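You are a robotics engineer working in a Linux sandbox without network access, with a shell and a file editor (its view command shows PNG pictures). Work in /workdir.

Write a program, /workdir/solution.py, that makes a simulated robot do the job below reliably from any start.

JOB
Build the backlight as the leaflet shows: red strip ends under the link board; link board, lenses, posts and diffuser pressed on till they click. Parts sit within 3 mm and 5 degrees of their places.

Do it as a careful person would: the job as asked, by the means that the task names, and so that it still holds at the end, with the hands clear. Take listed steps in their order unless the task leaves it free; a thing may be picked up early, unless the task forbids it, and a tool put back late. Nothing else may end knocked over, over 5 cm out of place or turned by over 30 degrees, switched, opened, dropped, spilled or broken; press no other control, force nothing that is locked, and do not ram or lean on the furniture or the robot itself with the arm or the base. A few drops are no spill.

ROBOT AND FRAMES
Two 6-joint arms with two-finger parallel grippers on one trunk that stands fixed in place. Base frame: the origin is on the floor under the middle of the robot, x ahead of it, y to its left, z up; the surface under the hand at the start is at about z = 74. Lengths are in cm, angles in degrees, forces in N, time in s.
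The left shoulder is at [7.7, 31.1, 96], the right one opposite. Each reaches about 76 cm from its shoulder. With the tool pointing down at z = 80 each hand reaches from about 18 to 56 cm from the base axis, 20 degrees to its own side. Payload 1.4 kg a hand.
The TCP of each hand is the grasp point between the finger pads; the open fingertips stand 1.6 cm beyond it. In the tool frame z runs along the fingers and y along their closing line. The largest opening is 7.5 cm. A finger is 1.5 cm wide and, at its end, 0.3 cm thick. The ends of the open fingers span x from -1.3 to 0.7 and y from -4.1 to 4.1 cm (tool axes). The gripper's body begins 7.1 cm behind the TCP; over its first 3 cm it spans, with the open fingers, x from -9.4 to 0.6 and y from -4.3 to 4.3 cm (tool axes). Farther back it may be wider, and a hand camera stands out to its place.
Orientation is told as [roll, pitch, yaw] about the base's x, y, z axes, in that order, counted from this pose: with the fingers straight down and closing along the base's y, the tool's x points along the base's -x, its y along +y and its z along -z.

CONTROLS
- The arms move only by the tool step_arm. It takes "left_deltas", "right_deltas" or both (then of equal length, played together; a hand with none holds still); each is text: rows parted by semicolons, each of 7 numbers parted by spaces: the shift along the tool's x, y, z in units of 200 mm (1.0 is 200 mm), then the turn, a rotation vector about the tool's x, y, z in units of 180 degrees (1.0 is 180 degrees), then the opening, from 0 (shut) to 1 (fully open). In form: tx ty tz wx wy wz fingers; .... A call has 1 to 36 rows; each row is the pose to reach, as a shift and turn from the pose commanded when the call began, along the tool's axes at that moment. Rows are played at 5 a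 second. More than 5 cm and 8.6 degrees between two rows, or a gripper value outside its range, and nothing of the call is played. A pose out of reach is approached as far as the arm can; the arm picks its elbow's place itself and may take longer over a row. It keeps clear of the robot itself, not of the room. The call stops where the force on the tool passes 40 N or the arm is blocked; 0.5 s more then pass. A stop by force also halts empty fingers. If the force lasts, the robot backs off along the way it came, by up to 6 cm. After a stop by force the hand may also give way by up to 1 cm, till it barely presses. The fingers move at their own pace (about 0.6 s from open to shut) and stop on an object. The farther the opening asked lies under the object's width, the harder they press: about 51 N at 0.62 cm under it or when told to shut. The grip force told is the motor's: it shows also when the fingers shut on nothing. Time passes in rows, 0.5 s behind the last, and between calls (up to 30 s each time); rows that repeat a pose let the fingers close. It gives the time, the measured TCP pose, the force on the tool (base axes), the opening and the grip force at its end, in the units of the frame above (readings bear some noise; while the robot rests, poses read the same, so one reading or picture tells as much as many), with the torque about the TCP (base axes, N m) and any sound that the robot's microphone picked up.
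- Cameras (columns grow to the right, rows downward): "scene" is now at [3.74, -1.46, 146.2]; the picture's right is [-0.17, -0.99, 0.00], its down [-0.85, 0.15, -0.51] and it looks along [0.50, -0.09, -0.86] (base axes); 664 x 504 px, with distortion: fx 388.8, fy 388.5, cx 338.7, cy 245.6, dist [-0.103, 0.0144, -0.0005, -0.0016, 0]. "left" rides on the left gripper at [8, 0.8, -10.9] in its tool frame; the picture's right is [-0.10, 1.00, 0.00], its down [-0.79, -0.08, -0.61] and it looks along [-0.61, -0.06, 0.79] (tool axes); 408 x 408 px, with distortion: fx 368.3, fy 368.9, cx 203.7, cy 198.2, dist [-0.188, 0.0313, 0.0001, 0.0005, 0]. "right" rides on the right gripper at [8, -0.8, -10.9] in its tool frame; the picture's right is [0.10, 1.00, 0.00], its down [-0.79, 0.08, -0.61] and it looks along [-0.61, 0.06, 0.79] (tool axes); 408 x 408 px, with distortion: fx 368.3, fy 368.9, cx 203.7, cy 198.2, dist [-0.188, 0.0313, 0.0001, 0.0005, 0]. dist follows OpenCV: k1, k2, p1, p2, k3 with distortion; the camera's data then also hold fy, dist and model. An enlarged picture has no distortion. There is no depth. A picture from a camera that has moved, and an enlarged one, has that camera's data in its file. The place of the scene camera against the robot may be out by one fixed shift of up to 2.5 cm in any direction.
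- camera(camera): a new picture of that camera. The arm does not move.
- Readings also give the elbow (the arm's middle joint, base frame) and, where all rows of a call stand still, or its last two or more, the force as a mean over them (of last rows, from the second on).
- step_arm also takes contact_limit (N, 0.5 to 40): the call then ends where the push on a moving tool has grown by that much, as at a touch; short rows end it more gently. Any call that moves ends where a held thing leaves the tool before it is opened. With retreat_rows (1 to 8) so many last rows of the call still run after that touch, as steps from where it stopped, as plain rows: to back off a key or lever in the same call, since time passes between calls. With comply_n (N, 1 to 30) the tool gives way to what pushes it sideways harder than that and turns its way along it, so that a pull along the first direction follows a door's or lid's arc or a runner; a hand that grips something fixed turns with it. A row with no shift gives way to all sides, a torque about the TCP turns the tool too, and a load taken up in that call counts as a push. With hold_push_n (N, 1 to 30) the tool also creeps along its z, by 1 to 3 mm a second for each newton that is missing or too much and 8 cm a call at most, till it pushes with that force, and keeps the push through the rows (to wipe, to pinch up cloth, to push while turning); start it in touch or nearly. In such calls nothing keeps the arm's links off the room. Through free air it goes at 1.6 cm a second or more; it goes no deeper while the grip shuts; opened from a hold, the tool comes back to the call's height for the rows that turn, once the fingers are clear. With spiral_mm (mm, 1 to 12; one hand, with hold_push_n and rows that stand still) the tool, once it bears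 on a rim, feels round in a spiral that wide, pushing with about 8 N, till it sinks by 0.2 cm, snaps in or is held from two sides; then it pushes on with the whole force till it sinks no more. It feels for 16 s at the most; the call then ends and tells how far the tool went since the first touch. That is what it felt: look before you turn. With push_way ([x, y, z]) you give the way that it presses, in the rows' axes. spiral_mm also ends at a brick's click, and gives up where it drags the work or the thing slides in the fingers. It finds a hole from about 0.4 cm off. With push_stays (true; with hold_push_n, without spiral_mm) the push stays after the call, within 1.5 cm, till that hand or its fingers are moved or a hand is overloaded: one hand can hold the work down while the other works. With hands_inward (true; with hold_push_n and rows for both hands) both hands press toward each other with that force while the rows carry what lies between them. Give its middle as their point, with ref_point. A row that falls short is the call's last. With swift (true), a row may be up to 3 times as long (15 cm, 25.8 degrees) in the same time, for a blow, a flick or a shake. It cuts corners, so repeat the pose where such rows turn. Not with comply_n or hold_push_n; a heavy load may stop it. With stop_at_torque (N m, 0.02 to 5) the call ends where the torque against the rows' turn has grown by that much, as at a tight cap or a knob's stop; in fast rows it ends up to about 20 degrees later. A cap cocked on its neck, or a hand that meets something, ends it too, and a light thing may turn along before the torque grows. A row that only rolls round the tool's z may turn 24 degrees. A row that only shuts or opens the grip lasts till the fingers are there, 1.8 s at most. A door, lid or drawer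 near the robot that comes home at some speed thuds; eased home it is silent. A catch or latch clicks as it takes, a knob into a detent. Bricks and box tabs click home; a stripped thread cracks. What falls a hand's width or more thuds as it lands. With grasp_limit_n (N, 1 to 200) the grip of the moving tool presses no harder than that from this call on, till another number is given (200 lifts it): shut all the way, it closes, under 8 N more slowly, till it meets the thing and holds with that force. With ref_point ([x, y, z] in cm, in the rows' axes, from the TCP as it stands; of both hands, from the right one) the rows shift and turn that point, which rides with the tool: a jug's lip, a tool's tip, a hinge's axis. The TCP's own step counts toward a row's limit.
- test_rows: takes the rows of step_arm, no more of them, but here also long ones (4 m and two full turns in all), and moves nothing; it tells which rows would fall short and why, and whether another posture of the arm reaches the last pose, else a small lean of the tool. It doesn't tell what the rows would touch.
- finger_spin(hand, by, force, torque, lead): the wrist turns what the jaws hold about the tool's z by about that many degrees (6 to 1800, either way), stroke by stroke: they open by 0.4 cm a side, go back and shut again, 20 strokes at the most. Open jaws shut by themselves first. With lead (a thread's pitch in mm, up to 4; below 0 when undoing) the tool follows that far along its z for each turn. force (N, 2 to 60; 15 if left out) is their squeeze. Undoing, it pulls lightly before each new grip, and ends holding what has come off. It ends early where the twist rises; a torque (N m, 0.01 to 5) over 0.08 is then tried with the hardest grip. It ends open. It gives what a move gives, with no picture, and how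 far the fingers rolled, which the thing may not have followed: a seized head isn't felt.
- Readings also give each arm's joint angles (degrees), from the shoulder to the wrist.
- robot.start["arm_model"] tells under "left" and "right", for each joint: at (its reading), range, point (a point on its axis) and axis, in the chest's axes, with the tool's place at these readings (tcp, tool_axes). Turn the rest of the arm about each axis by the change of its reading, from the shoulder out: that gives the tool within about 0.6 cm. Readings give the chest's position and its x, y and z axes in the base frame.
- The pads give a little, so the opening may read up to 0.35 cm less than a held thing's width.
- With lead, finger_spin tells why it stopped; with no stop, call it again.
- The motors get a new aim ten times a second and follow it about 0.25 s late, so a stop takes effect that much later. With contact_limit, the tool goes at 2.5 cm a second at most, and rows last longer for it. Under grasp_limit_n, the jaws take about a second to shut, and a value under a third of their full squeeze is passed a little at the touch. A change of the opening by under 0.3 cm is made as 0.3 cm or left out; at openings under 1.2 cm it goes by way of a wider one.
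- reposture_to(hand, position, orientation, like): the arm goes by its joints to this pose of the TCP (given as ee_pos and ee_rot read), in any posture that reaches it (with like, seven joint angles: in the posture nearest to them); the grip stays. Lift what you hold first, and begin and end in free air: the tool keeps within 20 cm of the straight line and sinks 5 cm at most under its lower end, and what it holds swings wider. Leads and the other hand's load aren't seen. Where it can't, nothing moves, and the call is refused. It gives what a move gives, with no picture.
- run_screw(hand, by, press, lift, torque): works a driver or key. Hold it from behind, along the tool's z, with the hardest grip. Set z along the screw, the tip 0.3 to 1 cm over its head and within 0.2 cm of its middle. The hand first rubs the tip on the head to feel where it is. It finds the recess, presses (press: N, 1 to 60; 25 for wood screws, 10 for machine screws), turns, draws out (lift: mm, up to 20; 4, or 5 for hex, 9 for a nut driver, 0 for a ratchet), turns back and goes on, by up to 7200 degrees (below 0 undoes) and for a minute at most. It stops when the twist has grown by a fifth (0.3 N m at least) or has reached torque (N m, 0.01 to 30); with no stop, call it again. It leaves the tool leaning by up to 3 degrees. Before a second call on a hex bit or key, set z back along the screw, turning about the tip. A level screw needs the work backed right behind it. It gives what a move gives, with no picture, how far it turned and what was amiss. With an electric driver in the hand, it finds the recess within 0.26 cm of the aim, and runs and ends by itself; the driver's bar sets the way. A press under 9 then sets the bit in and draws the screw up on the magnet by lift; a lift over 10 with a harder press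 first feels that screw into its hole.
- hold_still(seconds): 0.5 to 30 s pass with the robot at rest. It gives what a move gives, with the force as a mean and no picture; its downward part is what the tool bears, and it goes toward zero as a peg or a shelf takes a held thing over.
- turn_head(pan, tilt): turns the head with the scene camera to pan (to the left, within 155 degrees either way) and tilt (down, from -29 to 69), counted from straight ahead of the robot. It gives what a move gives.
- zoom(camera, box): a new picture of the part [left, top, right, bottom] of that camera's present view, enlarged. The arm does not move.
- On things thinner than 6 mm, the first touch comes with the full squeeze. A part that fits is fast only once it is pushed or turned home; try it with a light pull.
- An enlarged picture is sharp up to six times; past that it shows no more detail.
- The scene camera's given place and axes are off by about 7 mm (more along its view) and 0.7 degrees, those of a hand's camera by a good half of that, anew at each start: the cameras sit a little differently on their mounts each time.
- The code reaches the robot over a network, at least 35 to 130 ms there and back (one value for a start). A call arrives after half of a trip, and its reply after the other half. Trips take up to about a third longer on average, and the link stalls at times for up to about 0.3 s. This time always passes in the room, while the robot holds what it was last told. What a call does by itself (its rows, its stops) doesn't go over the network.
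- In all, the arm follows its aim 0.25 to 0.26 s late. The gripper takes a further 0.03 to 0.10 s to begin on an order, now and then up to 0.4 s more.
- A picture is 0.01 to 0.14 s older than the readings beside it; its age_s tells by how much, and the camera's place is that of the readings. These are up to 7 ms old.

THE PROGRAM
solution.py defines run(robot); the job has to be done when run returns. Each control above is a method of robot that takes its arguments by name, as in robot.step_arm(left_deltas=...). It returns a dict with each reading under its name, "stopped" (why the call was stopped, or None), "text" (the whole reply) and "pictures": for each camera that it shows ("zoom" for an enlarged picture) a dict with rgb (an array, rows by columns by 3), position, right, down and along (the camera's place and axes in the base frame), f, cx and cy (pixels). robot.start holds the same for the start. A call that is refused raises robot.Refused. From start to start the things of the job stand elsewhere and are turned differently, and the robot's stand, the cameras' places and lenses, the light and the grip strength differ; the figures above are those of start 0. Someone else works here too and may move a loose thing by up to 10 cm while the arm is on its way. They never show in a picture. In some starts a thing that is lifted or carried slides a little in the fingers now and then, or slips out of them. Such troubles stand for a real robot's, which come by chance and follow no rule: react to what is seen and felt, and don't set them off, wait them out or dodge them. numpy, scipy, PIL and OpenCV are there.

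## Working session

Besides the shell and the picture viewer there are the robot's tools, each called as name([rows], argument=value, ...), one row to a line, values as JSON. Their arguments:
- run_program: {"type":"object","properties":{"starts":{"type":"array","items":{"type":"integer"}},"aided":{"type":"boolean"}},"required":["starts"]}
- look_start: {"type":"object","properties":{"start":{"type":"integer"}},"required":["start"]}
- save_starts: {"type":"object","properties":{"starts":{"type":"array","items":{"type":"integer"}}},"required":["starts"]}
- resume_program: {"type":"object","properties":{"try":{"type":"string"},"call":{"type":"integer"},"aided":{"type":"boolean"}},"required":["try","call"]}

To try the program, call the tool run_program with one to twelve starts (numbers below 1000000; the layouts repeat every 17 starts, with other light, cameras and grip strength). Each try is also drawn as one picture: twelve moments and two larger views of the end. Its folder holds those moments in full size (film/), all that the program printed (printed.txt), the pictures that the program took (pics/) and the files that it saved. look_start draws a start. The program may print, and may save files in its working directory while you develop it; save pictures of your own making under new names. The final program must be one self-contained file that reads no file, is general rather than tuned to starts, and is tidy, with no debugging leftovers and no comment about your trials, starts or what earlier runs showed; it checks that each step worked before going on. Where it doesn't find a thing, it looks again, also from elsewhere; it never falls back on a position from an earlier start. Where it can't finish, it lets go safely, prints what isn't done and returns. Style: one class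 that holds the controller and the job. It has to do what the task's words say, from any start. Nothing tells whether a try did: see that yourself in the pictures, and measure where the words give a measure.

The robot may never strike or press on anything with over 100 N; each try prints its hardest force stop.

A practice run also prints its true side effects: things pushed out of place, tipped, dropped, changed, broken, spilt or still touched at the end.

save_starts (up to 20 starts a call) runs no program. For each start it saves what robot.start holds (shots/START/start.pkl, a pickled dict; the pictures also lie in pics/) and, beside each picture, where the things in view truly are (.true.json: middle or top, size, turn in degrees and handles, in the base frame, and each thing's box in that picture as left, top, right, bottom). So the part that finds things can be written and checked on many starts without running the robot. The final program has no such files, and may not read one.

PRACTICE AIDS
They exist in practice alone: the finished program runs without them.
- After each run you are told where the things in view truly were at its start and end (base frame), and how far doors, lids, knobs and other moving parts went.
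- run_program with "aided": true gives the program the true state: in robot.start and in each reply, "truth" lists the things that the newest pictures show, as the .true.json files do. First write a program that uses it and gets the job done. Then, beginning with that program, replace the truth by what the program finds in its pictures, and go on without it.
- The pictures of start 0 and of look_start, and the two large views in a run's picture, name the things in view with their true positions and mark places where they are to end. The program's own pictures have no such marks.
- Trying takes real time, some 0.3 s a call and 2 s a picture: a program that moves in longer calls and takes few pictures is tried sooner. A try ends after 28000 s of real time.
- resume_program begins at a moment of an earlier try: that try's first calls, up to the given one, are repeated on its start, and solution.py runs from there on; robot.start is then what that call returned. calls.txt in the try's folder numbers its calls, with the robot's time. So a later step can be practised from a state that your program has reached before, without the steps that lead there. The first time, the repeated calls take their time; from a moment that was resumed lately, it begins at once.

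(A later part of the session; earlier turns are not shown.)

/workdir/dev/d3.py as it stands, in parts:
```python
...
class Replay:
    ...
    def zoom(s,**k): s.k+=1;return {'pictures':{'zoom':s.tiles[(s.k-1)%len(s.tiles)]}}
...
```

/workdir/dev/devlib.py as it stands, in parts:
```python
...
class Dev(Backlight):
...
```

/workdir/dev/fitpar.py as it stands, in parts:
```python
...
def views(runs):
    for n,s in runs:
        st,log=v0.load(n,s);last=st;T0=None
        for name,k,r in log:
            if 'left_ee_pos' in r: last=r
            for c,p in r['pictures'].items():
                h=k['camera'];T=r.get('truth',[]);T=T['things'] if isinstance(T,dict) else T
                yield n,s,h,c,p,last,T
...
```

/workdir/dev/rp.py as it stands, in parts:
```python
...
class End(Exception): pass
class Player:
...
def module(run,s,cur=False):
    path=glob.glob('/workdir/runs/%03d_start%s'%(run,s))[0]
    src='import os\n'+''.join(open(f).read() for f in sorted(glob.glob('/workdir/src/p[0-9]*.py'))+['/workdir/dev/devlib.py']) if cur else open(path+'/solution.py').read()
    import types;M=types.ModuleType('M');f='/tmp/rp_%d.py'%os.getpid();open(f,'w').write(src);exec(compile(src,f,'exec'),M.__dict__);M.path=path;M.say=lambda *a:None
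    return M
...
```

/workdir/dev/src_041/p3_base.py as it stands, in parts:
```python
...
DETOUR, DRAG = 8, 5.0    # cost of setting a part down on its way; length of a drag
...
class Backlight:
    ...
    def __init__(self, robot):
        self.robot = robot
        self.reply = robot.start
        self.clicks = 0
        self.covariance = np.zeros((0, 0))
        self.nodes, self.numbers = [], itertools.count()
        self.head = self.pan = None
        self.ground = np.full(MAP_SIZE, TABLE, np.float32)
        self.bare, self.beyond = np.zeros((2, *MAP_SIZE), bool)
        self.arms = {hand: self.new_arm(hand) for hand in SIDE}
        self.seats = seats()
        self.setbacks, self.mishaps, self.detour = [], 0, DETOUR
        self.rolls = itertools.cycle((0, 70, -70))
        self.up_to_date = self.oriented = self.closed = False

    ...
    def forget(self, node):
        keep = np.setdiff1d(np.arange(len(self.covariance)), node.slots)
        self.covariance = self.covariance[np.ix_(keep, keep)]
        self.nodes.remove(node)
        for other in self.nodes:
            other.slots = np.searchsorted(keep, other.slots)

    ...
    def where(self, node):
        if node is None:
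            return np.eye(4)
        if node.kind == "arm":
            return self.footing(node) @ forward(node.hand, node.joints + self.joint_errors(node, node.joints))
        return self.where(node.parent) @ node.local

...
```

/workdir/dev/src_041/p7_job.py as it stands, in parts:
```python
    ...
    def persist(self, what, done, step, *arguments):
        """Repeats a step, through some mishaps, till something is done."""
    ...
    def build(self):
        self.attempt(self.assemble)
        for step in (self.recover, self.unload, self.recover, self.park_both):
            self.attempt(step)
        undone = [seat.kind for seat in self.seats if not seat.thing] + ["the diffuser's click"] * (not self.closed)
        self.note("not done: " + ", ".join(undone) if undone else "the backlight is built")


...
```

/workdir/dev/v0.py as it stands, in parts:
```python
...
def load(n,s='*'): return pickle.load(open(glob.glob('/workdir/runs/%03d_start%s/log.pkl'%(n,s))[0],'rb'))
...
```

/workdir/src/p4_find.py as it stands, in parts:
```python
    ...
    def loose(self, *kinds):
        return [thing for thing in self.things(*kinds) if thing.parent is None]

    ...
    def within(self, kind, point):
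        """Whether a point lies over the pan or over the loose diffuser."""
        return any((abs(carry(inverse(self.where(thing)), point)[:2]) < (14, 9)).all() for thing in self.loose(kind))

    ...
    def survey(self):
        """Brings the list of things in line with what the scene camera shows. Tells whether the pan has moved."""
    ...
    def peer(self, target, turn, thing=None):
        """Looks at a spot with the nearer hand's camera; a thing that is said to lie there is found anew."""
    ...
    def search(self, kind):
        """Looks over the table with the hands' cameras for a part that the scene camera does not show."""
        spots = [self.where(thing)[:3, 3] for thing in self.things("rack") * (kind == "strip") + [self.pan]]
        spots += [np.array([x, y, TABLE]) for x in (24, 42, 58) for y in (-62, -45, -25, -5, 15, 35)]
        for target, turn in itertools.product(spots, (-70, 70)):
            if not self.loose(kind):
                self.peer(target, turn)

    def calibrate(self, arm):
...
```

```bash
cd /workdir; python3 - <<'E'
def sub(p,old,new):
    s=open(p).read();assert s.count(old)==1,(p,old);open(p,'w').write(s.replace(old,new))
sub('src/p4_find.py','''        for target, turn in itertools.product(spots, (-70, 70)):
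            if not self.loose(kind):
                self.peer(target, turn)
''','''        self.views = self.views or list(itertools.product(spots, (-70, 70)))    # after a false find, it goes on
        while self.views and not self.loose(kind):
            self.peer(*self.views.pop(0))
''')
sub('src/p3_base.py','self.setbacks, self.mishaps, self.detour = [], 0, DETOUR','self.setbacks, self.views, self.mishaps, self.detour = [], [], 0, DETOUR')
sub('src/p7_job.py','self.setbacks, self.mishaps, self.detour = [], 0, DETOUR','self.setbacks, self.views, self.mishaps, self.detour = [], [], 0, DETOUR')
E
grep -c "self.views" src/*.py; cd dev; cat > kedge5.py <<'E'
from rp import *
s=sys.argv[1]
M=module(43,s,True);exec(open('/workdir/dev/xedge.py').read(),M.__dict__)
def assemble(b):
    b.persist("finding the things", lambda: b.oriented, b.get_bearings)
    b.persist('staging',lambda:getattr(b,'staged',False),M.stage,b)
    b.survey();b.staged=False
    for t in b.loose('post'): b.forget(t)
    for k in range(6):
        b.search('post');found=[b.where(t)[:3,3].round(1) for t in b.loose('post')]
        print(s,'search',k,'ends at call',b.robot.n,'views left',len(b.views),found,flush=True)
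        if any(p[1]<-50 for p in found): raise End()
        for t in b.loose('post','lens'):
            if t.kind=='post' or b.within('pan',b.where(t)[:3,3]): b.forget(t)
M.Dev.assemble=assemble
b=M.Dev(Player(M.path,100))
try: b.build()
except (End,M.TimeUp): pass
E
(timeout 120 python3 kedge5.py 143 2>&1 | tail -8 & timeout 120 python3 kedge5.py 8 2>&1 | tail -8; wait)
python3 final.py /tmp/new.py; diff solution_041.py /tmp/new.py; python3 -m py_compile /tmp/new.py; awk 'length>125' /tmp/new.py | wc -l
```

```text
src/p1_geom.py:0
src/p2_models.py:0
src/p3_base.py:1
src/p4_find.py:3
src/p5_plan.py:0
src/p6_handle.py:0
src/p7_job.py:1
143 search 0 ends at call 53 views left 37 [array([42.7, -8.8, 75.1]), array([42.4, -7.2, 75.7])]
143 search 1 ends at call 55 views left 36 [array([ 43.4, -13.1,  75.5]), array([ 52.4, -16.6,  74.9])]
143 search 2 ends at call 57 views left 35 [array([ 22.9, -57.2,  74.6])]
8 search 0 ends at call 56 views left 37 [array([ 43.8, -17. ,  75.7])]
8 search 1 ends at call 58 views left 36 [array([ 37. , -25.2,  75.9]), array([ 48.9, -24.2,  75.7])]
8 search 2 ends at call 60 views left 35 [array([ 31.1, -66.2,  74.6])]
953c953
<         self.setbacks, self.mishaps, self.detour = [], 0, DETOUR
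---
>         self.setbacks, self.views, self.mishaps, self.detour = [], [], 0, DETOUR
1601c1601,1603
<         plan = self.plan_of([picture], arm.camera, target[:2] - 16, target[:2] + 16, 0.07)
---
>         grey = arm.lens.rgb[-25:].mean(axis=(0, 1))    # the gripper's body tells the camera's colour cast
>         neutral = Record(**{**vars(picture), "rgb": picture.rgb * grey[1] / grey})
>         plan = self.plan_of([neutral], arm.camera, target[:2] - 16, target[:2] + 16, 0.07)
1623,1626c1625,1628
<         spots += [np.array([x, y, TABLE]) for x in (24, 42, 58) for y in (-45, -25, -5, 15, 35)]
<         for target, turn in itertools.product(spots, (-70, 70)):
<             if not self.loose(kind):
<                 self.peer(target, turn)
---
>         spots += [np.array([x, y, TABLE]) for x in (24, 42, 58) for y in (-62, -45, -25, -5, 15, 35)]
>         self.views = self.views or list(itertools.product(spots, (-70, 70)))    # after a false find, it goes on
>         while self.views and not self.loose(kind):
>             self.peer(*self.views.pop(0))
2199c2201
<         self.setbacks, self.mishaps, self.detour = [], 0, DETOUR
---
>         self.setbacks, self.views, self.mishaps, self.detour = [], [], 0, DETOUR
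0
```

```bash
cd /workdir; cp /tmp/new.py solution.py; cp solution.py dev/solution_044.py; rm -rf dev/src_044; cp -r src dev/src_044; md5sum solution.py; grep -n "open(\|import os\|truth\|self.log" solution.py
```

```text
25bdfe195adeb309758e5f1c3a6a48c9  solution.py
```

run_program(starts=[143,155,156,157,158,159,160,161,162,163,164,165])

```text
start 143: the program ran to its end; ended at 1120 s after 756 calls; force stops 0; side effects: none; picture: runs/044_start143/film.png
truly, at the start (base frame, cm): backlight pan middle [46.8, -10.6, 75.6], turned -80.0 degrees; light strip middle [25.3, 31.0, 74.9], turned 99.0 degrees; light strip middle [32.0, 24.3, 75.6], turned -97.0 degrees; link board middle [45.7, 26.9, 75.1], turned 23.0 degrees; frosted lens middle [58.4, 7.1, 74.5], turned 75.0 degrees; frosted lens middle [46.2, 17.9, 75.1], turned 36.0 degrees; frosted lens middle [55.8, 44.2, 74.5], turned 122.0 degrees; frosted lens middle [28.8, -9.2, 74.5], turned 160.0 degrees; frosted lens middle [46.3, 36.5, 74.5], turned 113.0 degrees; frosted lens middle [40.4, 38.3, 74.5], turned -176.0 degrees; frosted lens middle [71.1, 19.4, 74.5], turned -155.0 degrees; frosted lens middle [32.8, 5.2, 74.5], turned 167.0 degrees; support post middle [38.0, 18.9, 75.2], turned -94.0 degrees; support post middle [25.9, 0.1, 74.6], turned 11.0 degrees; framed diffuser middle [47.4, -45.3, 75.0], turned 85.0 degrees; strip rest middle [29.3, 24.7, 74.6], turned -98.0 degrees
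truly, at the end (base frame, cm): backlight pan middle [46.6, -10.8, 75.6], turned -80.0 degrees; light strip middle [42.4, -11.5, 75.4], turned -80.0 degrees; light strip middle [50.7, -10.1, 75.4], turned -80.0 degrees; link board middle [44.7, -0.2, 76.3], turned 100.0 degrees; frosted lens middle [41.4, -5.6, 75.8], turned 14.0 degrees; frosted lens middle [49.7, -4.2, 75.8], turned 146.0 degrees; support post middle [45.7, -5.9, 75.8], turned 44.0 degrees; support post middle [48.0, -19.3, 75.8], turned 40.0 degrees; framed diffuser middle [46.6, -10.8, 77.4], turned -80.0 degrees; strip rest middle [29.3, 24.7, 74.6], turned -98.0 degrees; parts board middle [45.4, 20.5, 74.3], turned -94.0 degrees
 139 s  the strip does not come down on the table
 456 s  the left arm stopped: stopped in row 11 (left hand): the held thing left the tool; the commanded pose is now the measured one
1042 s  the diffuser came down beside its place
1120 s  the backlight is built

start 155: the program ran to its end; ended at 884 s after 607 calls; force stops 0; side effects: none; picture: runs/044_start155/film.png
truly, at the start (base frame, cm): backlight pan middle [42.7, -14.2, 75.6], turned -95.0 degrees; light strip middle [25.1, -6.6, 74.4], turned 103.0 degrees; light strip middle [29.1, 30.5, 75.6], turned -81.0 degrees; link board middle [70.6, 16.6, 74.5], turned 96.0 degrees; frosted lens middle [54.6, 12.8, 75.1], turned -127.0 degrees; frosted lens middle [21.1, 15.7, 74.5], turned -80.0 degrees; frosted lens middle [53.6, 3.3, 74.5], turned 176.0 degrees; frosted lens middle [60.4, 17.8, 74.5], turned 51.0 degrees; frosted lens middle [37.5, 15.8, 74.5], turned 113.0 degrees; frosted lens middle [49.9, 3.7, 74.5], turned -6.0 degrees; frosted lens middle [67.1,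 24.4, 74.5], turned -153.0 degrees; frosted lens middle [65.5, 36.7, 74.5], turned 152.0 degrees; support post middle [31.9, 6.1, 74.6], turned -52.0 degrees; support post middle [35.7, 40.9, 74.6], turned 113.0 degrees; support post middle [52.6, 39.4, 74.6], turned -73.0 degrees; framed diffuser middle [45.6, -53.3, 75.0], turned 152.0 degrees
truly, at the end (base frame, cm): backlight pan middle [42.6, -14.2, 75.6], turned -95.0 degrees; light strip middle [46.8, -14.5, 75.4], turned -94.0 degrees; light strip middle [38.4, -13.9, 75.4], turned -95.0 degrees; link board middle [43.5, -3.5, 76.3], turned -95.0 degrees; frosted lens middle [38.9, -7.9, 75.8], turned -145.0 degrees; support post middle [41.9, -22.8, 75.8], turned 4.0 degrees; framed diffuser middle [42.6, -14.2, 77.4], turned -95.0 degrees; strip rest middle [30.0, 21.0, 74.6], turned -90.0 degrees; parts board middle [47.5, 21.0, 74.3], turned -90.0 degrees
 884 s  the backlight is built

start 156: the program ran to its end; ended at 1034 s after 666 calls; force stops 0; side effects: none; picture: runs/044_start156/film.png
truly, at the start (base frame, cm): backlight pan middle [41.6, -15.7, 75.6], turned -122.0 degrees; light strip middle [20.8, 13.4, 75.1], turned 87.0 degrees; light strip middle [27.7, 16.0, 75.6], turned -90.0 degrees; link board middle [21.3, -13.4, 74.5], turned -23.0 degrees; frosted lens middle [49.6, 5.9, 75.1], turned -19.0 degrees; frosted lens middle [41.3, 33.8, 74.5], turned -28.0 degrees; frosted lens middle [45.3, 12.1, 75.1], turned 62.0 degrees; frosted lens middle [61.1, 15.6, 74.5], turned 55.0 degrees; frosted lens middle [43.8, 19.0, 75.1], turned -133.0 degrees; frosted lens middle [33.6, 32.4, 74.5], turned 12.0 degrees; frosted lens middle [54.6, 18.9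, 74.5], turned 58.0 degrees; support post middle [41.5, 11.4, 75.2], turned 162.0 degrees; support post middle [51.7, 31.2, 74.6], turned 175.0 degrees; support post middle [60.3, 23.4, 74.6], turned 170.0 degrees; framed diffuser middle [39.7, -54.3, 75.0], turned 102.0 degrees; strip rest middle [25.0, 16.0, 74.6], turned -90.0 degrees
truly, at the end (base frame, cm): backlight pan middle [41.3, -15.9, 75.6], turned -123.0 degrees; light strip middle [37.8, -13.6, 75.4], turned -123.0 degrees; frosted lens middle [32.6, -21.7, 75.8], turned 7.0 degrees; frosted lens middle [35.4, -17.3, 75.8], turned -5.0 degrees; frosted lens middle [38.2, -12.9, 75.8], turned -143.0 degrees; support post middle [36.7, -23.2, 75.8], turned -39.0 degrees; framed diffuser middle [41.3, -15.9, 77.4], turned -123.0 degrees; strip rest middle [25.0, 16.1, 74.6], turned -90.0 degrees; parts board middle [42.5, 16.0, 74.3], turned -90.0 degrees
1034 s  the backlight is built

start 157: the program ran to its end; ended at 897 s after 631 calls; force stops 0; side effects: none; picture: runs/044_start157/film.png
truly, at the start (base frame, cm): backlight pan middle [41.1, -9.6, 75.6], turned 92.0 degrees; light strip middle [34.6, 35.7, 75.6], turned -87.0 degrees; light strip middle [42.4, 25.2, 74.4], turned 95.0 degrees; link board middle [60.2, 2.5, 74.5], turned 88.0 degrees; frosted lens middle [55.7, 41.3, 74.5], turned 27.0 degrees; frosted lens middle [47.3, 45.3, 74.5], turned -82.0 degrees; frosted lens middle [54.6, 7.8, 74.5], turned 43.0 degrees; frosted lens middle [39.9, 8.7, 74.5], turned -152.0 degrees; frosted lens middle [64.6, 9.1, 74.5], turned -121.0 degrees; frosted lens middle [47.0, 17.5, 75.1], turned 179.0 degrees; frosted lens middle [30.5, 12.5, 74.5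], turned 120.0 degrees; frosted lens middle [45.6, 9.8, 74.5], turned 164.0 degrees; support post middle [54.6, 31.1, 75.2], turned 6.0 degrees; support post middle [29.5, 7.5, 74.6], turned 137.0 degrees; support post middle [69.4, 33.3, 74.6], turned -94.0 degrees; framed diffuser middle [50.6, -38.0, 75.0], turned -8.0 degrees
truly, at the end (base frame, cm): backlight pan middle [41.0, -9.6, 75.6], turned 92.0 degrees; light strip middle [45.2, -9.5, 75.4], turned 92.0 degrees; light strip middle [36.8, -9.7, 75.4], turned 92.0 degrees; link board middle [41.4, -20.4, 76.3], turned 92.0 degrees; frosted lens middle [36.6, -5.3, 75.8], turned -169.0 degrees; frosted lens middle [45.0, -5.1, 75.8], turned 15.0 degrees; frosted lens middle [37.1, -15.7, 75.8], turned -180.0 degrees; frosted lens middle [44.8, 0.1, 75.8], turned -178.0 degrees; frosted lens middle [36.8, -10.5, 75.8], turned 92.0 degrees; frosted lens middle [36.4, -0.1, 75.8], turned 136.0 degrees; support post middle [40.9, -7.8, 75.8], turned 38.0 degrees; support post middle [41.2, -14.6, 75.8], turned -49.0 degrees; support post middle [40.6, -1.0, 75.8], turned 108.0 degrees; framed diffuser middle [41.0, -9.6, 77.4], turned 92.0 degrees; strip rest middle [34.3, 27.3, 74.6], turned -90.0 degrees; parts board middle [52.5, 26.0, 74.3], turned -90.0 degrees
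  79 s  the strip needs another grasp
 217 s  the board does not lie as it did
 897 s  the backlight is built

start 158: the program ran to its end; ended at 891 s after 631 calls; force stops 0; side effects: none; picture: runs/044_start158/film.png
truly, at the start (base frame, cm): backlight pan middle [38.2, -7.8, 75.6], turned -91.0 degrees; light strip middle [19.6, 19.0, 75.6], turned -89.0 degrees; light strip middle [25.0, 19.1, 75.6], turned -89.0 degrees; link board middle [51.0, 17.7, 75.0], turned 80.0 degrees; frosted lens middle [53.0, 23.6, 74.5], turned -76.0 degrees; frosted lens middle [25.5, 1.6, 74.5], turned -151.0 degrees; frosted lens middle [54.7, -5.1, 74.5], turned -29.0 degrees; frosted lens middle [24.3, -9.3, 74.5], turned 10.0 degrees; frosted lens middle [49.8, 1.3, 74.5], turned 169.0 degrees; frosted lens middle [32.0, 25.7, 74.5], turned -161.0 degrees; frosted lens middle [32.0, 12.8, 74.5], turned 8.0 degrees; support post middle [30.0, 34.8, 74.6], turned 22.0 degrees; support post middle [36.1, 6.5, 74.6], turned -88.0 degrees; support post middle [46.3, 39.3, 74.6], turned 77.0 degrees; framed diffuser middle [37.6, -40.7, 75.0], turned -177.0 degrees; strip rest middle [22.3, 19.1, 74.6], turned -89.0 degrees
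truly, at the end (base frame, cm): backlight pan middle [38.2, -7.9, 75.6], turned -91.0 degrees; light strip middle [34.0, -7.8, 75.4], turned -91.0 degrees; light strip middle [42.4, -7.9, 75.4], turned -91.0 degrees; link board middle [38.4, 2.9, 76.3], turned 89.0 degrees; frosted lens middle [34.1, -1.8, 75.8], turned 167.0 degrees; support post middle [38.1, -9.7, 75.8], turned -58.0 degrees; support post middle [38.0, -16.5, 75.8], turned 128.0 degrees; framed diffuser middle [38.2, -7.9, 77.4], turned -91.0 degrees; strip rest middle [22.3, 19.0, 74.6], turned -89.0 degrees; parts board middle [42.5, 21.0, 74.3], turned -90.0 degrees
 468 s  the lens does not lie as it did
 891 s  the backlight is built

start 159: the program ran to its end; ended at 892 s after 614 calls; force stops 0; side effects: none; picture: runs/044_start159/film.png
truly, at the start (base frame, cm): backlight pan middle [30.5, -11.7, 75.6], turned 83.0 degrees; light strip middle [21.4, 28.3, 75.6], turned -79.0 degrees; light strip middle [27.4, 17.9, 75.6], turned -93.0 degrees; link board middle [47.1, -5.9, 74.5], turned -21.0 degrees; frosted lens middle [46.3, 6.4, 74.5], turned 166.0 degrees; frosted lens middle [34.0, 34.5, 74.5], turned -87.0 degrees; frosted lens middle [44.2, 37.4, 74.5], turned 128.0 degrees; frosted lens middle [55.5, 35.5, 74.5], turned -146.0 degrees; frosted lens middle [49.8, 31.9, 75.1], turned 12.0 degrees; frosted lens middle [37.7, 40.9, 74.5], turned -165.0 degrees; frosted lens middle [33.5, 27.8, 74.5], turned 80.0 degrees; support post middle [32.9, 12.8, 74.6], turned 82.0 degrees; support post middle [43.7, 26.8, 75.2], turned -156.0 degrees; support post middle [40.0, 30.9, 75.2], turned -106.0 degrees; framed diffuser middle [48.8, -46.9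, 75.0], turned 61.0 degrees; strip rest middle [24.7, 18.1, 74.6], turned -93.0 degrees
truly, at the end (base frame, cm): backlight pan middle [30.4, -11.7, 75.6], turned 83.0 degrees; light strip middle [34.6, -12.1, 75.4], turned 84.0 degrees; link board middle [29.2, -22.4, 76.3], turned -97.0 degrees; frosted lens middle [33.9, -18.1, 75.8], turned -54.0 degrees; support post middle [31.4, -3.1, 75.8], turned 92.0 degrees; framed diffuser middle [30.4, -11.7, 77.4], turned -97.0 degrees; strip rest middle [24.7, 18.1, 74.6], turned -93.0 degrees; parts board middle [42.5, 21.0, 74.3], turned -90.0 degrees
 306 s  a pose is out of the left arm's reach
 308 s  the lens did not click
 758 s  the post does not come down on the table
 892 s  the backlight is built

start 160: the program ran to its end; ended at 1319 s after 766 calls; force stops 0; side effects: none; picture: runs/044_start160/film.png
truly, at the start (base frame, cm): backlight pan middle [46.8, -10.6, 75.6], turned -80.0 degrees; light strip middle [25.3, 31.0, 74.9], turned 99.0 degrees; light strip middle [32.0, 24.3, 75.6], turned -97.0 degrees; link board middle [45.7, 26.9, 75.1], turned 23.0 degrees; frosted lens middle [58.4, 7.1, 74.5], turned 75.0 degrees; frosted lens middle [46.2, 17.9, 75.1], turned 36.0 degrees; frosted lens middle [55.8, 44.2, 74.5], turned 122.0 degrees; frosted lens middle [28.8, -9.2, 74.5], turned 160.0 degrees; frosted lens middle [46.3, 36.5, 74.5], turned 113.0 degrees; frosted lens middle [40.4, 38.3, 74.5], turned -176.0 degrees; frosted lens middle [71.1, 19.4, 74.5], turned -155.0 degrees; frosted lens middle [32.8, 5.2, 74.5], turned 167.0 degrees; support post middle [38.0, 18.9, 75.2], turned -94.0 degrees; support post middle [25.9, 0.1, 74.6], turned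 11.0 degrees; support post middle [62.2, 32.7, 74.6], turned -83.0 degrees; framed diffuser middle [47.4, -45.3, 75.0], turned 85.0 degrees
truly, at the end (base frame, cm): backlight pan middle [46.8, -10.6, 75.6], turned -80.0 degrees; light strip middle [42.6, -11.4, 75.4], turned -81.0 degrees; light strip middle [50.9, -9.9, 75.4], turned -81.0 degrees; link board middle [44.9, 0.0, 76.3], turned 100.0 degrees; frosted lens middle [43.3, -15.7, 75.8], turned 53.0 degrees; frosted lens middle [42.5, -10.6, 75.8], turned 72.0 degrees; support post middle [47.1, -12.4, 75.8], turned -56.0 degrees; support post middle [48.2, -19.1, 75.8], turned -5.0 degrees; framed diffuser middle [46.8, -10.6, 77.4], turned 100.0 degrees; strip rest middle [29.3, 24.7, 74.6], turned -98.0 degrees; parts board middle [45.5, 20.5, 74.3], turned -94.0 degrees
 175 s  the right arm stopped: stopped in row 6 (right hand): the held thing left the tool; the commanded pose is now the measured one
 740 s  the post does not lie as it did
1024 s  the post has turned in the fingers
1030 s  the post has turned in the fingers
1045 s  the post does not lie as it did
1069 s  a pose is out of the right arm's reach
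1083 s  a pose is out of the right arm's reach
1319 s  the backlight is built

start 161: the program ran to its end; ended at 1185 s after 772 calls; force stops 0; side effects: none; picture: runs/044_start161/film.png
truly, at the start (base frame, cm): backlight pan middle [46.5, -20.1, 75.6], turned 5.0 degrees; light strip middle [29.3, 15.8, 75.4], turned -91.0 degrees; light strip middle [23.8, 16.3, 74.9], turned -94.0 degrees; link board middle [51.0, 6.8, 75.1], turned 18.0 degrees; frosted lens middle [41.3, 19.7, 74.9], turned 10.0 degrees; frosted lens middle [49.0, 18.2, 75.1], turned 86.0 degrees; frosted lens middle [23.2, -16.4, 74.5], turned -60.0 degrees; frosted lens middle [49.4, 29.9, 74.5], turned -95.0 degrees; frosted lens middle [55.2, 18.1, 75.1], turned -116.0 degrees; frosted lens middle [35.4, 29.6, 74.5], turned -122.0 degrees; frosted lens middle [37.7, 12.8, 74.5], turned -11.0 degrees; frosted lens middle [42.1, 34.5, 74.5], turned 80.0 degrees; support post middle [57.4, 6.3, 74.7], turned 45.0 degrees; support post middle [62.9, 15.0, 74.6], turned 33.0 degrees; support post middle [68.1, 24.4, 74.6], turned -31.0 degrees; framed diffuser middle [53.1, -54.3, 75.0], turned -110.0 degrees
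truly, at the end (base frame, cm): backlight pan middle [46.2, -20.2, 75.6], turned 5.0 degrees; light strip middle [45.8, -16.0, 75.4], turned 5.0 degrees; light strip middle [46.6, -24.4, 75.4], turned 5.0 degrees; link board middle [35.5, -21.2, 76.3], turned 5.0 degrees; frosted lens middle [50.2, -15.6, 75.8], turned 12.0 degrees; frosted lens middle [51.0, -24.0, 75.8], turned -13.0 degrees; frosted lens middle [39.9, -16.6, 75.8], turned -70.0 degrees; frosted lens middle [45.8, -24.4, 75.8], turned -149.0 degrees; frosted lens middle [40.6, -24.9, 75.8], turned 138.0 degrees; frosted lens middle [45.0, -16.1, 75.8], turned -52.0 degrees; frosted lens middle [55.4, -15.2, 75.8], turned -5.0 degrees; support post middle [54.8, -19.4, 75.8], turned -160.0 degrees; support post middle [48.0, -20.0, 75.8], turned -19.0 degrees; framed diffuser middle [46.2, -20.2, 77.4], turned 5.0 degrees; strip rest middle [30.0, 11.0, 74.6], turned -90.0 degrees
1031 s  the right arm stopped: stopped in row 6 (right hand): the held thing left the tool; the commanded pose is now the measured one
1185 s  the backlight is built

start 162: the program ran to its end; ended at 1138 s after 735 calls; force stops 0; side effects: none; picture: runs/044_start162/film.png
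truly, at the start (base frame, cm): backlight pan middle [44.7, -23.7, 75.6], turned -91.0 degrees; light strip middle [37.1, 6.6, 75.3], turned 96.0 degrees; light strip middle [46.1, 29.8, 74.4], turned 175.0 degrees; link board middle [29.4, -19.7, 74.5], turned -11.0 degrees; frosted lens middle [48.1, 0.6, 75.1], turned 178.0 degrees; frosted lens middle [32.3, -9.8, 74.5], turned -53.0 degrees; frosted lens middle [44.4, 20.4, 75.1], turned -79.0 degrees; frosted lens middle [54.1, -7.2, 74.5], turned -29.0 degrees; frosted lens middle [53.7, 23.6, 74.9], turned -74.0 degrees; frosted lens middle [65.2, 7.2, 74.5], turned -83.0 degrees; frosted lens middle [64.6, -13.5, 74.5], turned 158.0 degrees; frosted lens middle [27.0, 13.6, 74.5], turned 16.0 degrees; support post middle [72.5, 17.2, 74.6], turned 39.0 degrees; support post middle [44.4, -2.2, 74.8], turned -105.0 degrees; support post middle [59.3, -16.2, 74.6], turned 152.0 degrees; framed diffuser middle [53.1, -54.0, 75.0], turned -86.0 degrees
truly, at the end (base frame, cm): backlight pan middle [44.5, -23.8, 75.6], turned -91.0 degrees; light strip middle [48.7, -23.9, 75.4], turned -92.0 degrees; light strip middle [40.3, -23.7, 75.4], turned -92.0 degrees; link board middle [44.8, -13.0, 76.3], turned -91.0 degrees; frosted lens middle [48.7, -23.1, 75.8], turned 147.0 degrees; frosted lens middle [40.2, -28.1, 75.8], turned -126.0 degrees; frosted lens middle [40.5, -17.7, 75.8], turned 132.0 degrees; frosted lens middle [40.3, -22.9, 75.8], turned 141.0 degrees; support post middle [44.3, -32.4, 75.8], turned -126.0 degrees; support post middle [44.6, -18.8, 75.8], turned 13.0 degrees; support post middle [44.5, -25.6, 75.8], turned -179.0 degrees; framed diffuser middle [44.5, -23.8, 77.4],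 turned 89.0 degrees; strip rest middle [35.0, 11.0, 74.6], turned -90.0 degrees
 472 s  the lens does not lie as it did
 585 s  the right arm stopped: stopped in row 11 (right hand): the held thing left the tool; the commanded pose is now the measured one
1040 s  the post came down beside its place
1138 s  the backlight is built

start 163: the program ran to its end; ended at 1241 s after 805 calls; force stops 0; side effects: none; picture: runs/044_start163/film.png
truly, at the start (base frame, cm): backlight pan middle [41.2, -19.4, 75.6], turned 1.0 degrees; light strip middle [35.0, 21.3, 75.6], turned -88.0 degrees; light strip middle [40.6, 21.4, 75.6], turned -81.0 degrees; link board middle [61.2, 14.3, 75.0], turned -118.0 degrees; frosted lens middle [46.1, 23.9, 75.1], turned 12.0 degrees; frosted lens middle [63.0, 0.6, 74.5], turned 4.0 degrees; frosted lens middle [58.2, 32.5, 75.1], turned 161.0 degrees; frosted lens middle [76.3, 15.0, 74.5], turned -72.0 degrees; frosted lens middle [48.1, 9.2, 75.1], turned 64.0 degrees; frosted lens middle [41.7, 3.0, 74.5], turned 165.0 degrees; frosted lens middle [47.3, 39.8, 74.5], turned -1.0 degrees; frosted lens middle [29.4, 36.8, 74.5], turned 44.0 degrees; support post middle [28.3, 18.9, 74.6], turned -70.0 degrees; support post middle [48.4, -4.8, 74.6], turned -1.0 degrees; support post middle [72.6, 27.0, 74.6], turned -130.0 degrees; framed diffuser middle [50.5, -52.9, 75.0], turned -22.0 degrees
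truly, at the end (base frame, cm): backlight pan middle [42.2, -26.4, 75.6], turned -3.0 degrees; support post middle [50.7, -26.8, 75.8], turned -143.0 degrees; framed diffuser middle [42.2, -26.4, 77.4], turned -3.0 degrees; strip rest middle [37.7, 21.4, 74.6], turned -88.0 degrees; parts board middle [52.8, 20.9, 74.3], turned -89.0 degrees
1241 s  the backlight is built

start 164: the program ran to its end; ended at 322 s after 144 calls; force stops 0; side effects: none; picture: runs/044_start164/film.png
truly, at the start (base frame, cm): backlight pan middle [40.4, -13.5, 75.6], turned -86.0 degrees; light strip middle [21.3, 9.4, 75.4], turned 78.0 degrees; light strip middle [28.2, 21.4, 75.6], turned -89.0 degrees; link board middle [21.9, -21.3, 74.5], turned 48.0 degrees; frosted lens middle [52.8, 5.8, 74.5], turned 149.0 degrees; frosted lens middle [34.9, 4.1, 74.5], turned 86.0 degrees; frosted lens middle [33.5, 15.7, 74.5], turned 70.0 degrees; frosted lens middle [49.8, 17.3, 75.1], turned -35.0 degrees; frosted lens middle [42.4, 40.2, 74.5], turned 48.0 degrees; frosted lens middle [53.2, -4.5, 74.5], turned 39.0 degrees; frosted lens middle [41.2, 25.0, 75.1], turned -135.0 degrees; frosted lens middle [32.3, 41.1, 74.5], turned -100.0 degrees; support post middle [61.7, 37.8, 74.6], turned 10.0 degrees; support post middle [36.5, 20.2, 75.2], turned 138.0 degrees; support post middle [54.3, 13.7, 74.6], turned -142.0 degrees; framed diffuser middle [43.9, -44.9, 75.0], turned -90.0 degrees
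truly, at the end (base frame, cm): backlight pan middle [40.4, -13.5, 75.6], turned -86.0 degrees; light strip middle [18.9, 3.5, 75.1], turned 78.0 degrees; light strip middle [44.6, -13.2, 75.4], turned -86.0 degrees; link board middle [21.9, -21.3, 74.5], turned 48.0 degrees; frosted lens middle [52.8, 5.8, 74.5], turned 149.0 degrees; frosted lens middle [34.9, 4.1, 74.5], turned 86.0 degrees; frosted lens middle [33.5, 15.7, 74.5], turned 70.0 degrees; frosted lens middle [49.8, 17.3, 75.1], turned -35.0 degrees; frosted lens middle [42.4, 40.2, 74.5], turned 48.0 degrees; frosted lens middle [53.2, -4.5, 74.5], turned 39.0 degrees; frosted lens middle [41.2, 25.0, 75.1], turned -135.0 degrees; frosted lens middle [32.3, 41.1, 74.5], turned -100.0 degrees; support post middle [61.7, 37.8, 74.6], turned 10.0 degrees; support post middle [36.5, 20.2, 75.2], turned 138.0 degrees; support post middle [54.3, 13.7, 74.6], turned -142.0 degrees; framed diffuser middle [43.9, -44.9, 75.0], turned -90.0 degrees
 118 s  the strip does not lie as it did
 134 s  no strip can be reached
 146 s  no strip can be reached
 164 s  no strip can be reached
 182 s  no strip can be reached
 194 s  no strip can be reached
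 204 s  no strip can be reached
 228 s  no strip can be reached
 239 s  no strip can be reached
 249 s  no strip can be reached
 265 s  no strip can be reached
 283 s  no strip can be reached
 293 s  no strip can be reached
 309 s  no strip can be reached
 313 s  gave up on a strip
 322 s  not done: strip, board, lens, lens, lens, lens, lens, lens, lens, lens, post, post, post, diffuser, the diffuser's click

start 165: the program ran to its end; ended at 1044 s after 738 calls; force stops 0; side effects: none; picture: runs/044_start165/film.png
truly, at the start (base frame, cm): backlight pan middle [45.2, -0.9, 75.6], turned -96.0 degrees; light strip middle [31.6, 30.1, 75.6], turned -80.0 degrees; light strip middle [41.9, 33.5, 74.8], turned -115.0 degrees; link board middle [61.4, 16.3, 74.9], turned 43.0 degrees; frosted lens middle [37.5, 16.3, 74.5], turned -52.0 degrees; frosted lens middle [67.4, 30.3, 74.5], turned -34.0 degrees; frosted lens middle [42.7, 49.0, 74.5], turned 154.0 degrees; frosted lens middle [29.9, 7.6, 74.5], turned -68.0 degrees; frosted lens middle [74.1, 23.6, 74.5], turned 110.0 degrees; frosted lens middle [74.4, 38.8, 74.5], turned -151.0 degrees; frosted lens middle [58.6, 8.8, 74.5], turned -26.0 degrees; frosted lens middle [57.0, 53.6, 74.5], turned -9.0 degrees; support post middle [56.5, 24.4, 75.2], turned -82.0 degrees; support post middle [53.1, 27.2, 75.2], turned 12.0 degrees; framed diffuser middle [46.0, -37.8, 75.0], turned 170.0 degrees; strip rest middle [34.2, 30.6, 74.6], turned -80.0 degrees
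truly, at the end (base frame, cm): backlight pan middle [45.1, -0.8, 75.6], turned -95.0 degrees; light strip middle [49.3, -1.1, 75.4], turned -95.0 degrees; light strip middle [40.9, -0.4, 75.4], turned -95.0 degrees; frosted lens middle [48.9, -5.5, 75.8], turned -88.0 degrees; frosted lens middle [41.0, 0.4, 75.8], turned -83.0 degrees; frosted lens middle [49.4, -0.3, 75.8], turned -58.0 degrees; frosted lens middle [40.1, -10.0, 75.8], turned 158.0 degrees; frosted lens middle [41.5, 5.6, 75.8], turned -76.0 degrees; support post middle [44.3, -9.3, 75.8], turned -55.0 degrees; support post middle [45.6, 4.2, 75.8], turned 58.0 degrees; support post middle [44.9, -2.6, 75.8], turned 139.0 degrees; framed diffuser middle [45.1, -0.8, 77.4], turned -95.0 degrees; strip rest middle [34.1, 30.6, 74.6], turned -81.0 degrees; parts board middle [51.8, 31.1, 74.3], turned -89.0 degrees
 219 s  the board came down beside its place
 563 s  the lens has turned in the fingers
1044 s  the backlight is built
```

```bash
cd /workdir; md5sum solution.py runs/044_start165/solution.py; python3 - <<'E'
import cv2,numpy as np,glob
ims=[];pre=[]
for s in [143]+list(range(155,166)):
    im=cv2.imread(f'runs/044_start{s}/film.png')[600:1000,56:583];im=cv2.resize(im,(440,334));cv2.putText(im,str(s),(5,22),0,.8,(0,0,255),2);ims.append(im)
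cv2.imwrite('/tmp/ends.png',np.vstack([np.hstack(ims[i:i+3]) for i in range(0,12,3)]))
E
for s in 143 155 156 157 158 159 160 161 162 163 165; do echo -n "$s: "; python3 - $s <<'E'
import sys,glob,json
s=sys.argv[1];r=[]
for f in sorted(glob.glob(f'/workdir/runs/044_start{s}/pics/*zoom.json'),key=lambda f:int(f.split('/')[-1].split('_')[0])):
    j=json.load(open(f))
    if j['position'][2]>130: r.append(f.split('/')[-1].split('_')[0])
print(' '.join(r[-26:]))
E
done
```

```text
25bdfe195adeb309758e5f1c3a6a48c9  solution.py
25bdfe195adeb309758e5f1c3a6a48c9  runs/044_start165/solution.py
143: 716 719 722 725 728 731 735 738 742 746 751 752 753 754 755 756 760 763 766 769 772 775 778 781 784 791
155: 104 105 106 118 119 120 121 122 123 588 589 590 591 592 593 594 608 611 614 617 620 623 626 630 633 639
156: 086 089 093 096 099 102 111 112 113 114 115 116 117 663 664 665 666 667 668 669 683 686 690 693 696 702
157: 034 035 105 106 107 108 109 110 111 612 613 614 615 616 617 618 632 635 638 641 645 648 651 654 657 663
158: 110 113 122 123 124 125 126 127 128 615 616 617 618 619 620 621 634 637 640 644 647 650 653 656 659 666
159: 130 131 132 133 134 386 387 388 389 390 391 603 604 605 606 607 608 609 622 626 629 632 636 639 642 648
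160: 150 151 152 153 661 662 663 664 665 666 757 758 759 760 761 762 763 776 779 782 786 789 793 796 799 805
161: 166 292 293 294 295 296 297 713 714 715 716 717 718 772 773 774 775 776 777 778 791 794 798 802 805 811
162: 340 414 415 416 417 418 419 626 627 628 629 630 631 735 736 737 738 739 740 741 755 758 761 764 767 773
163: 572 573 574 733 734 735 736 737 738 793 794 795 796 797 798 799 813 816 819 822 825 829 832 835 838 844
165: 031 032 033 034 035 113 114 115 116 117 118 119 733 734 735 736 737 738 739 753 756 759 762 766 769 775
```

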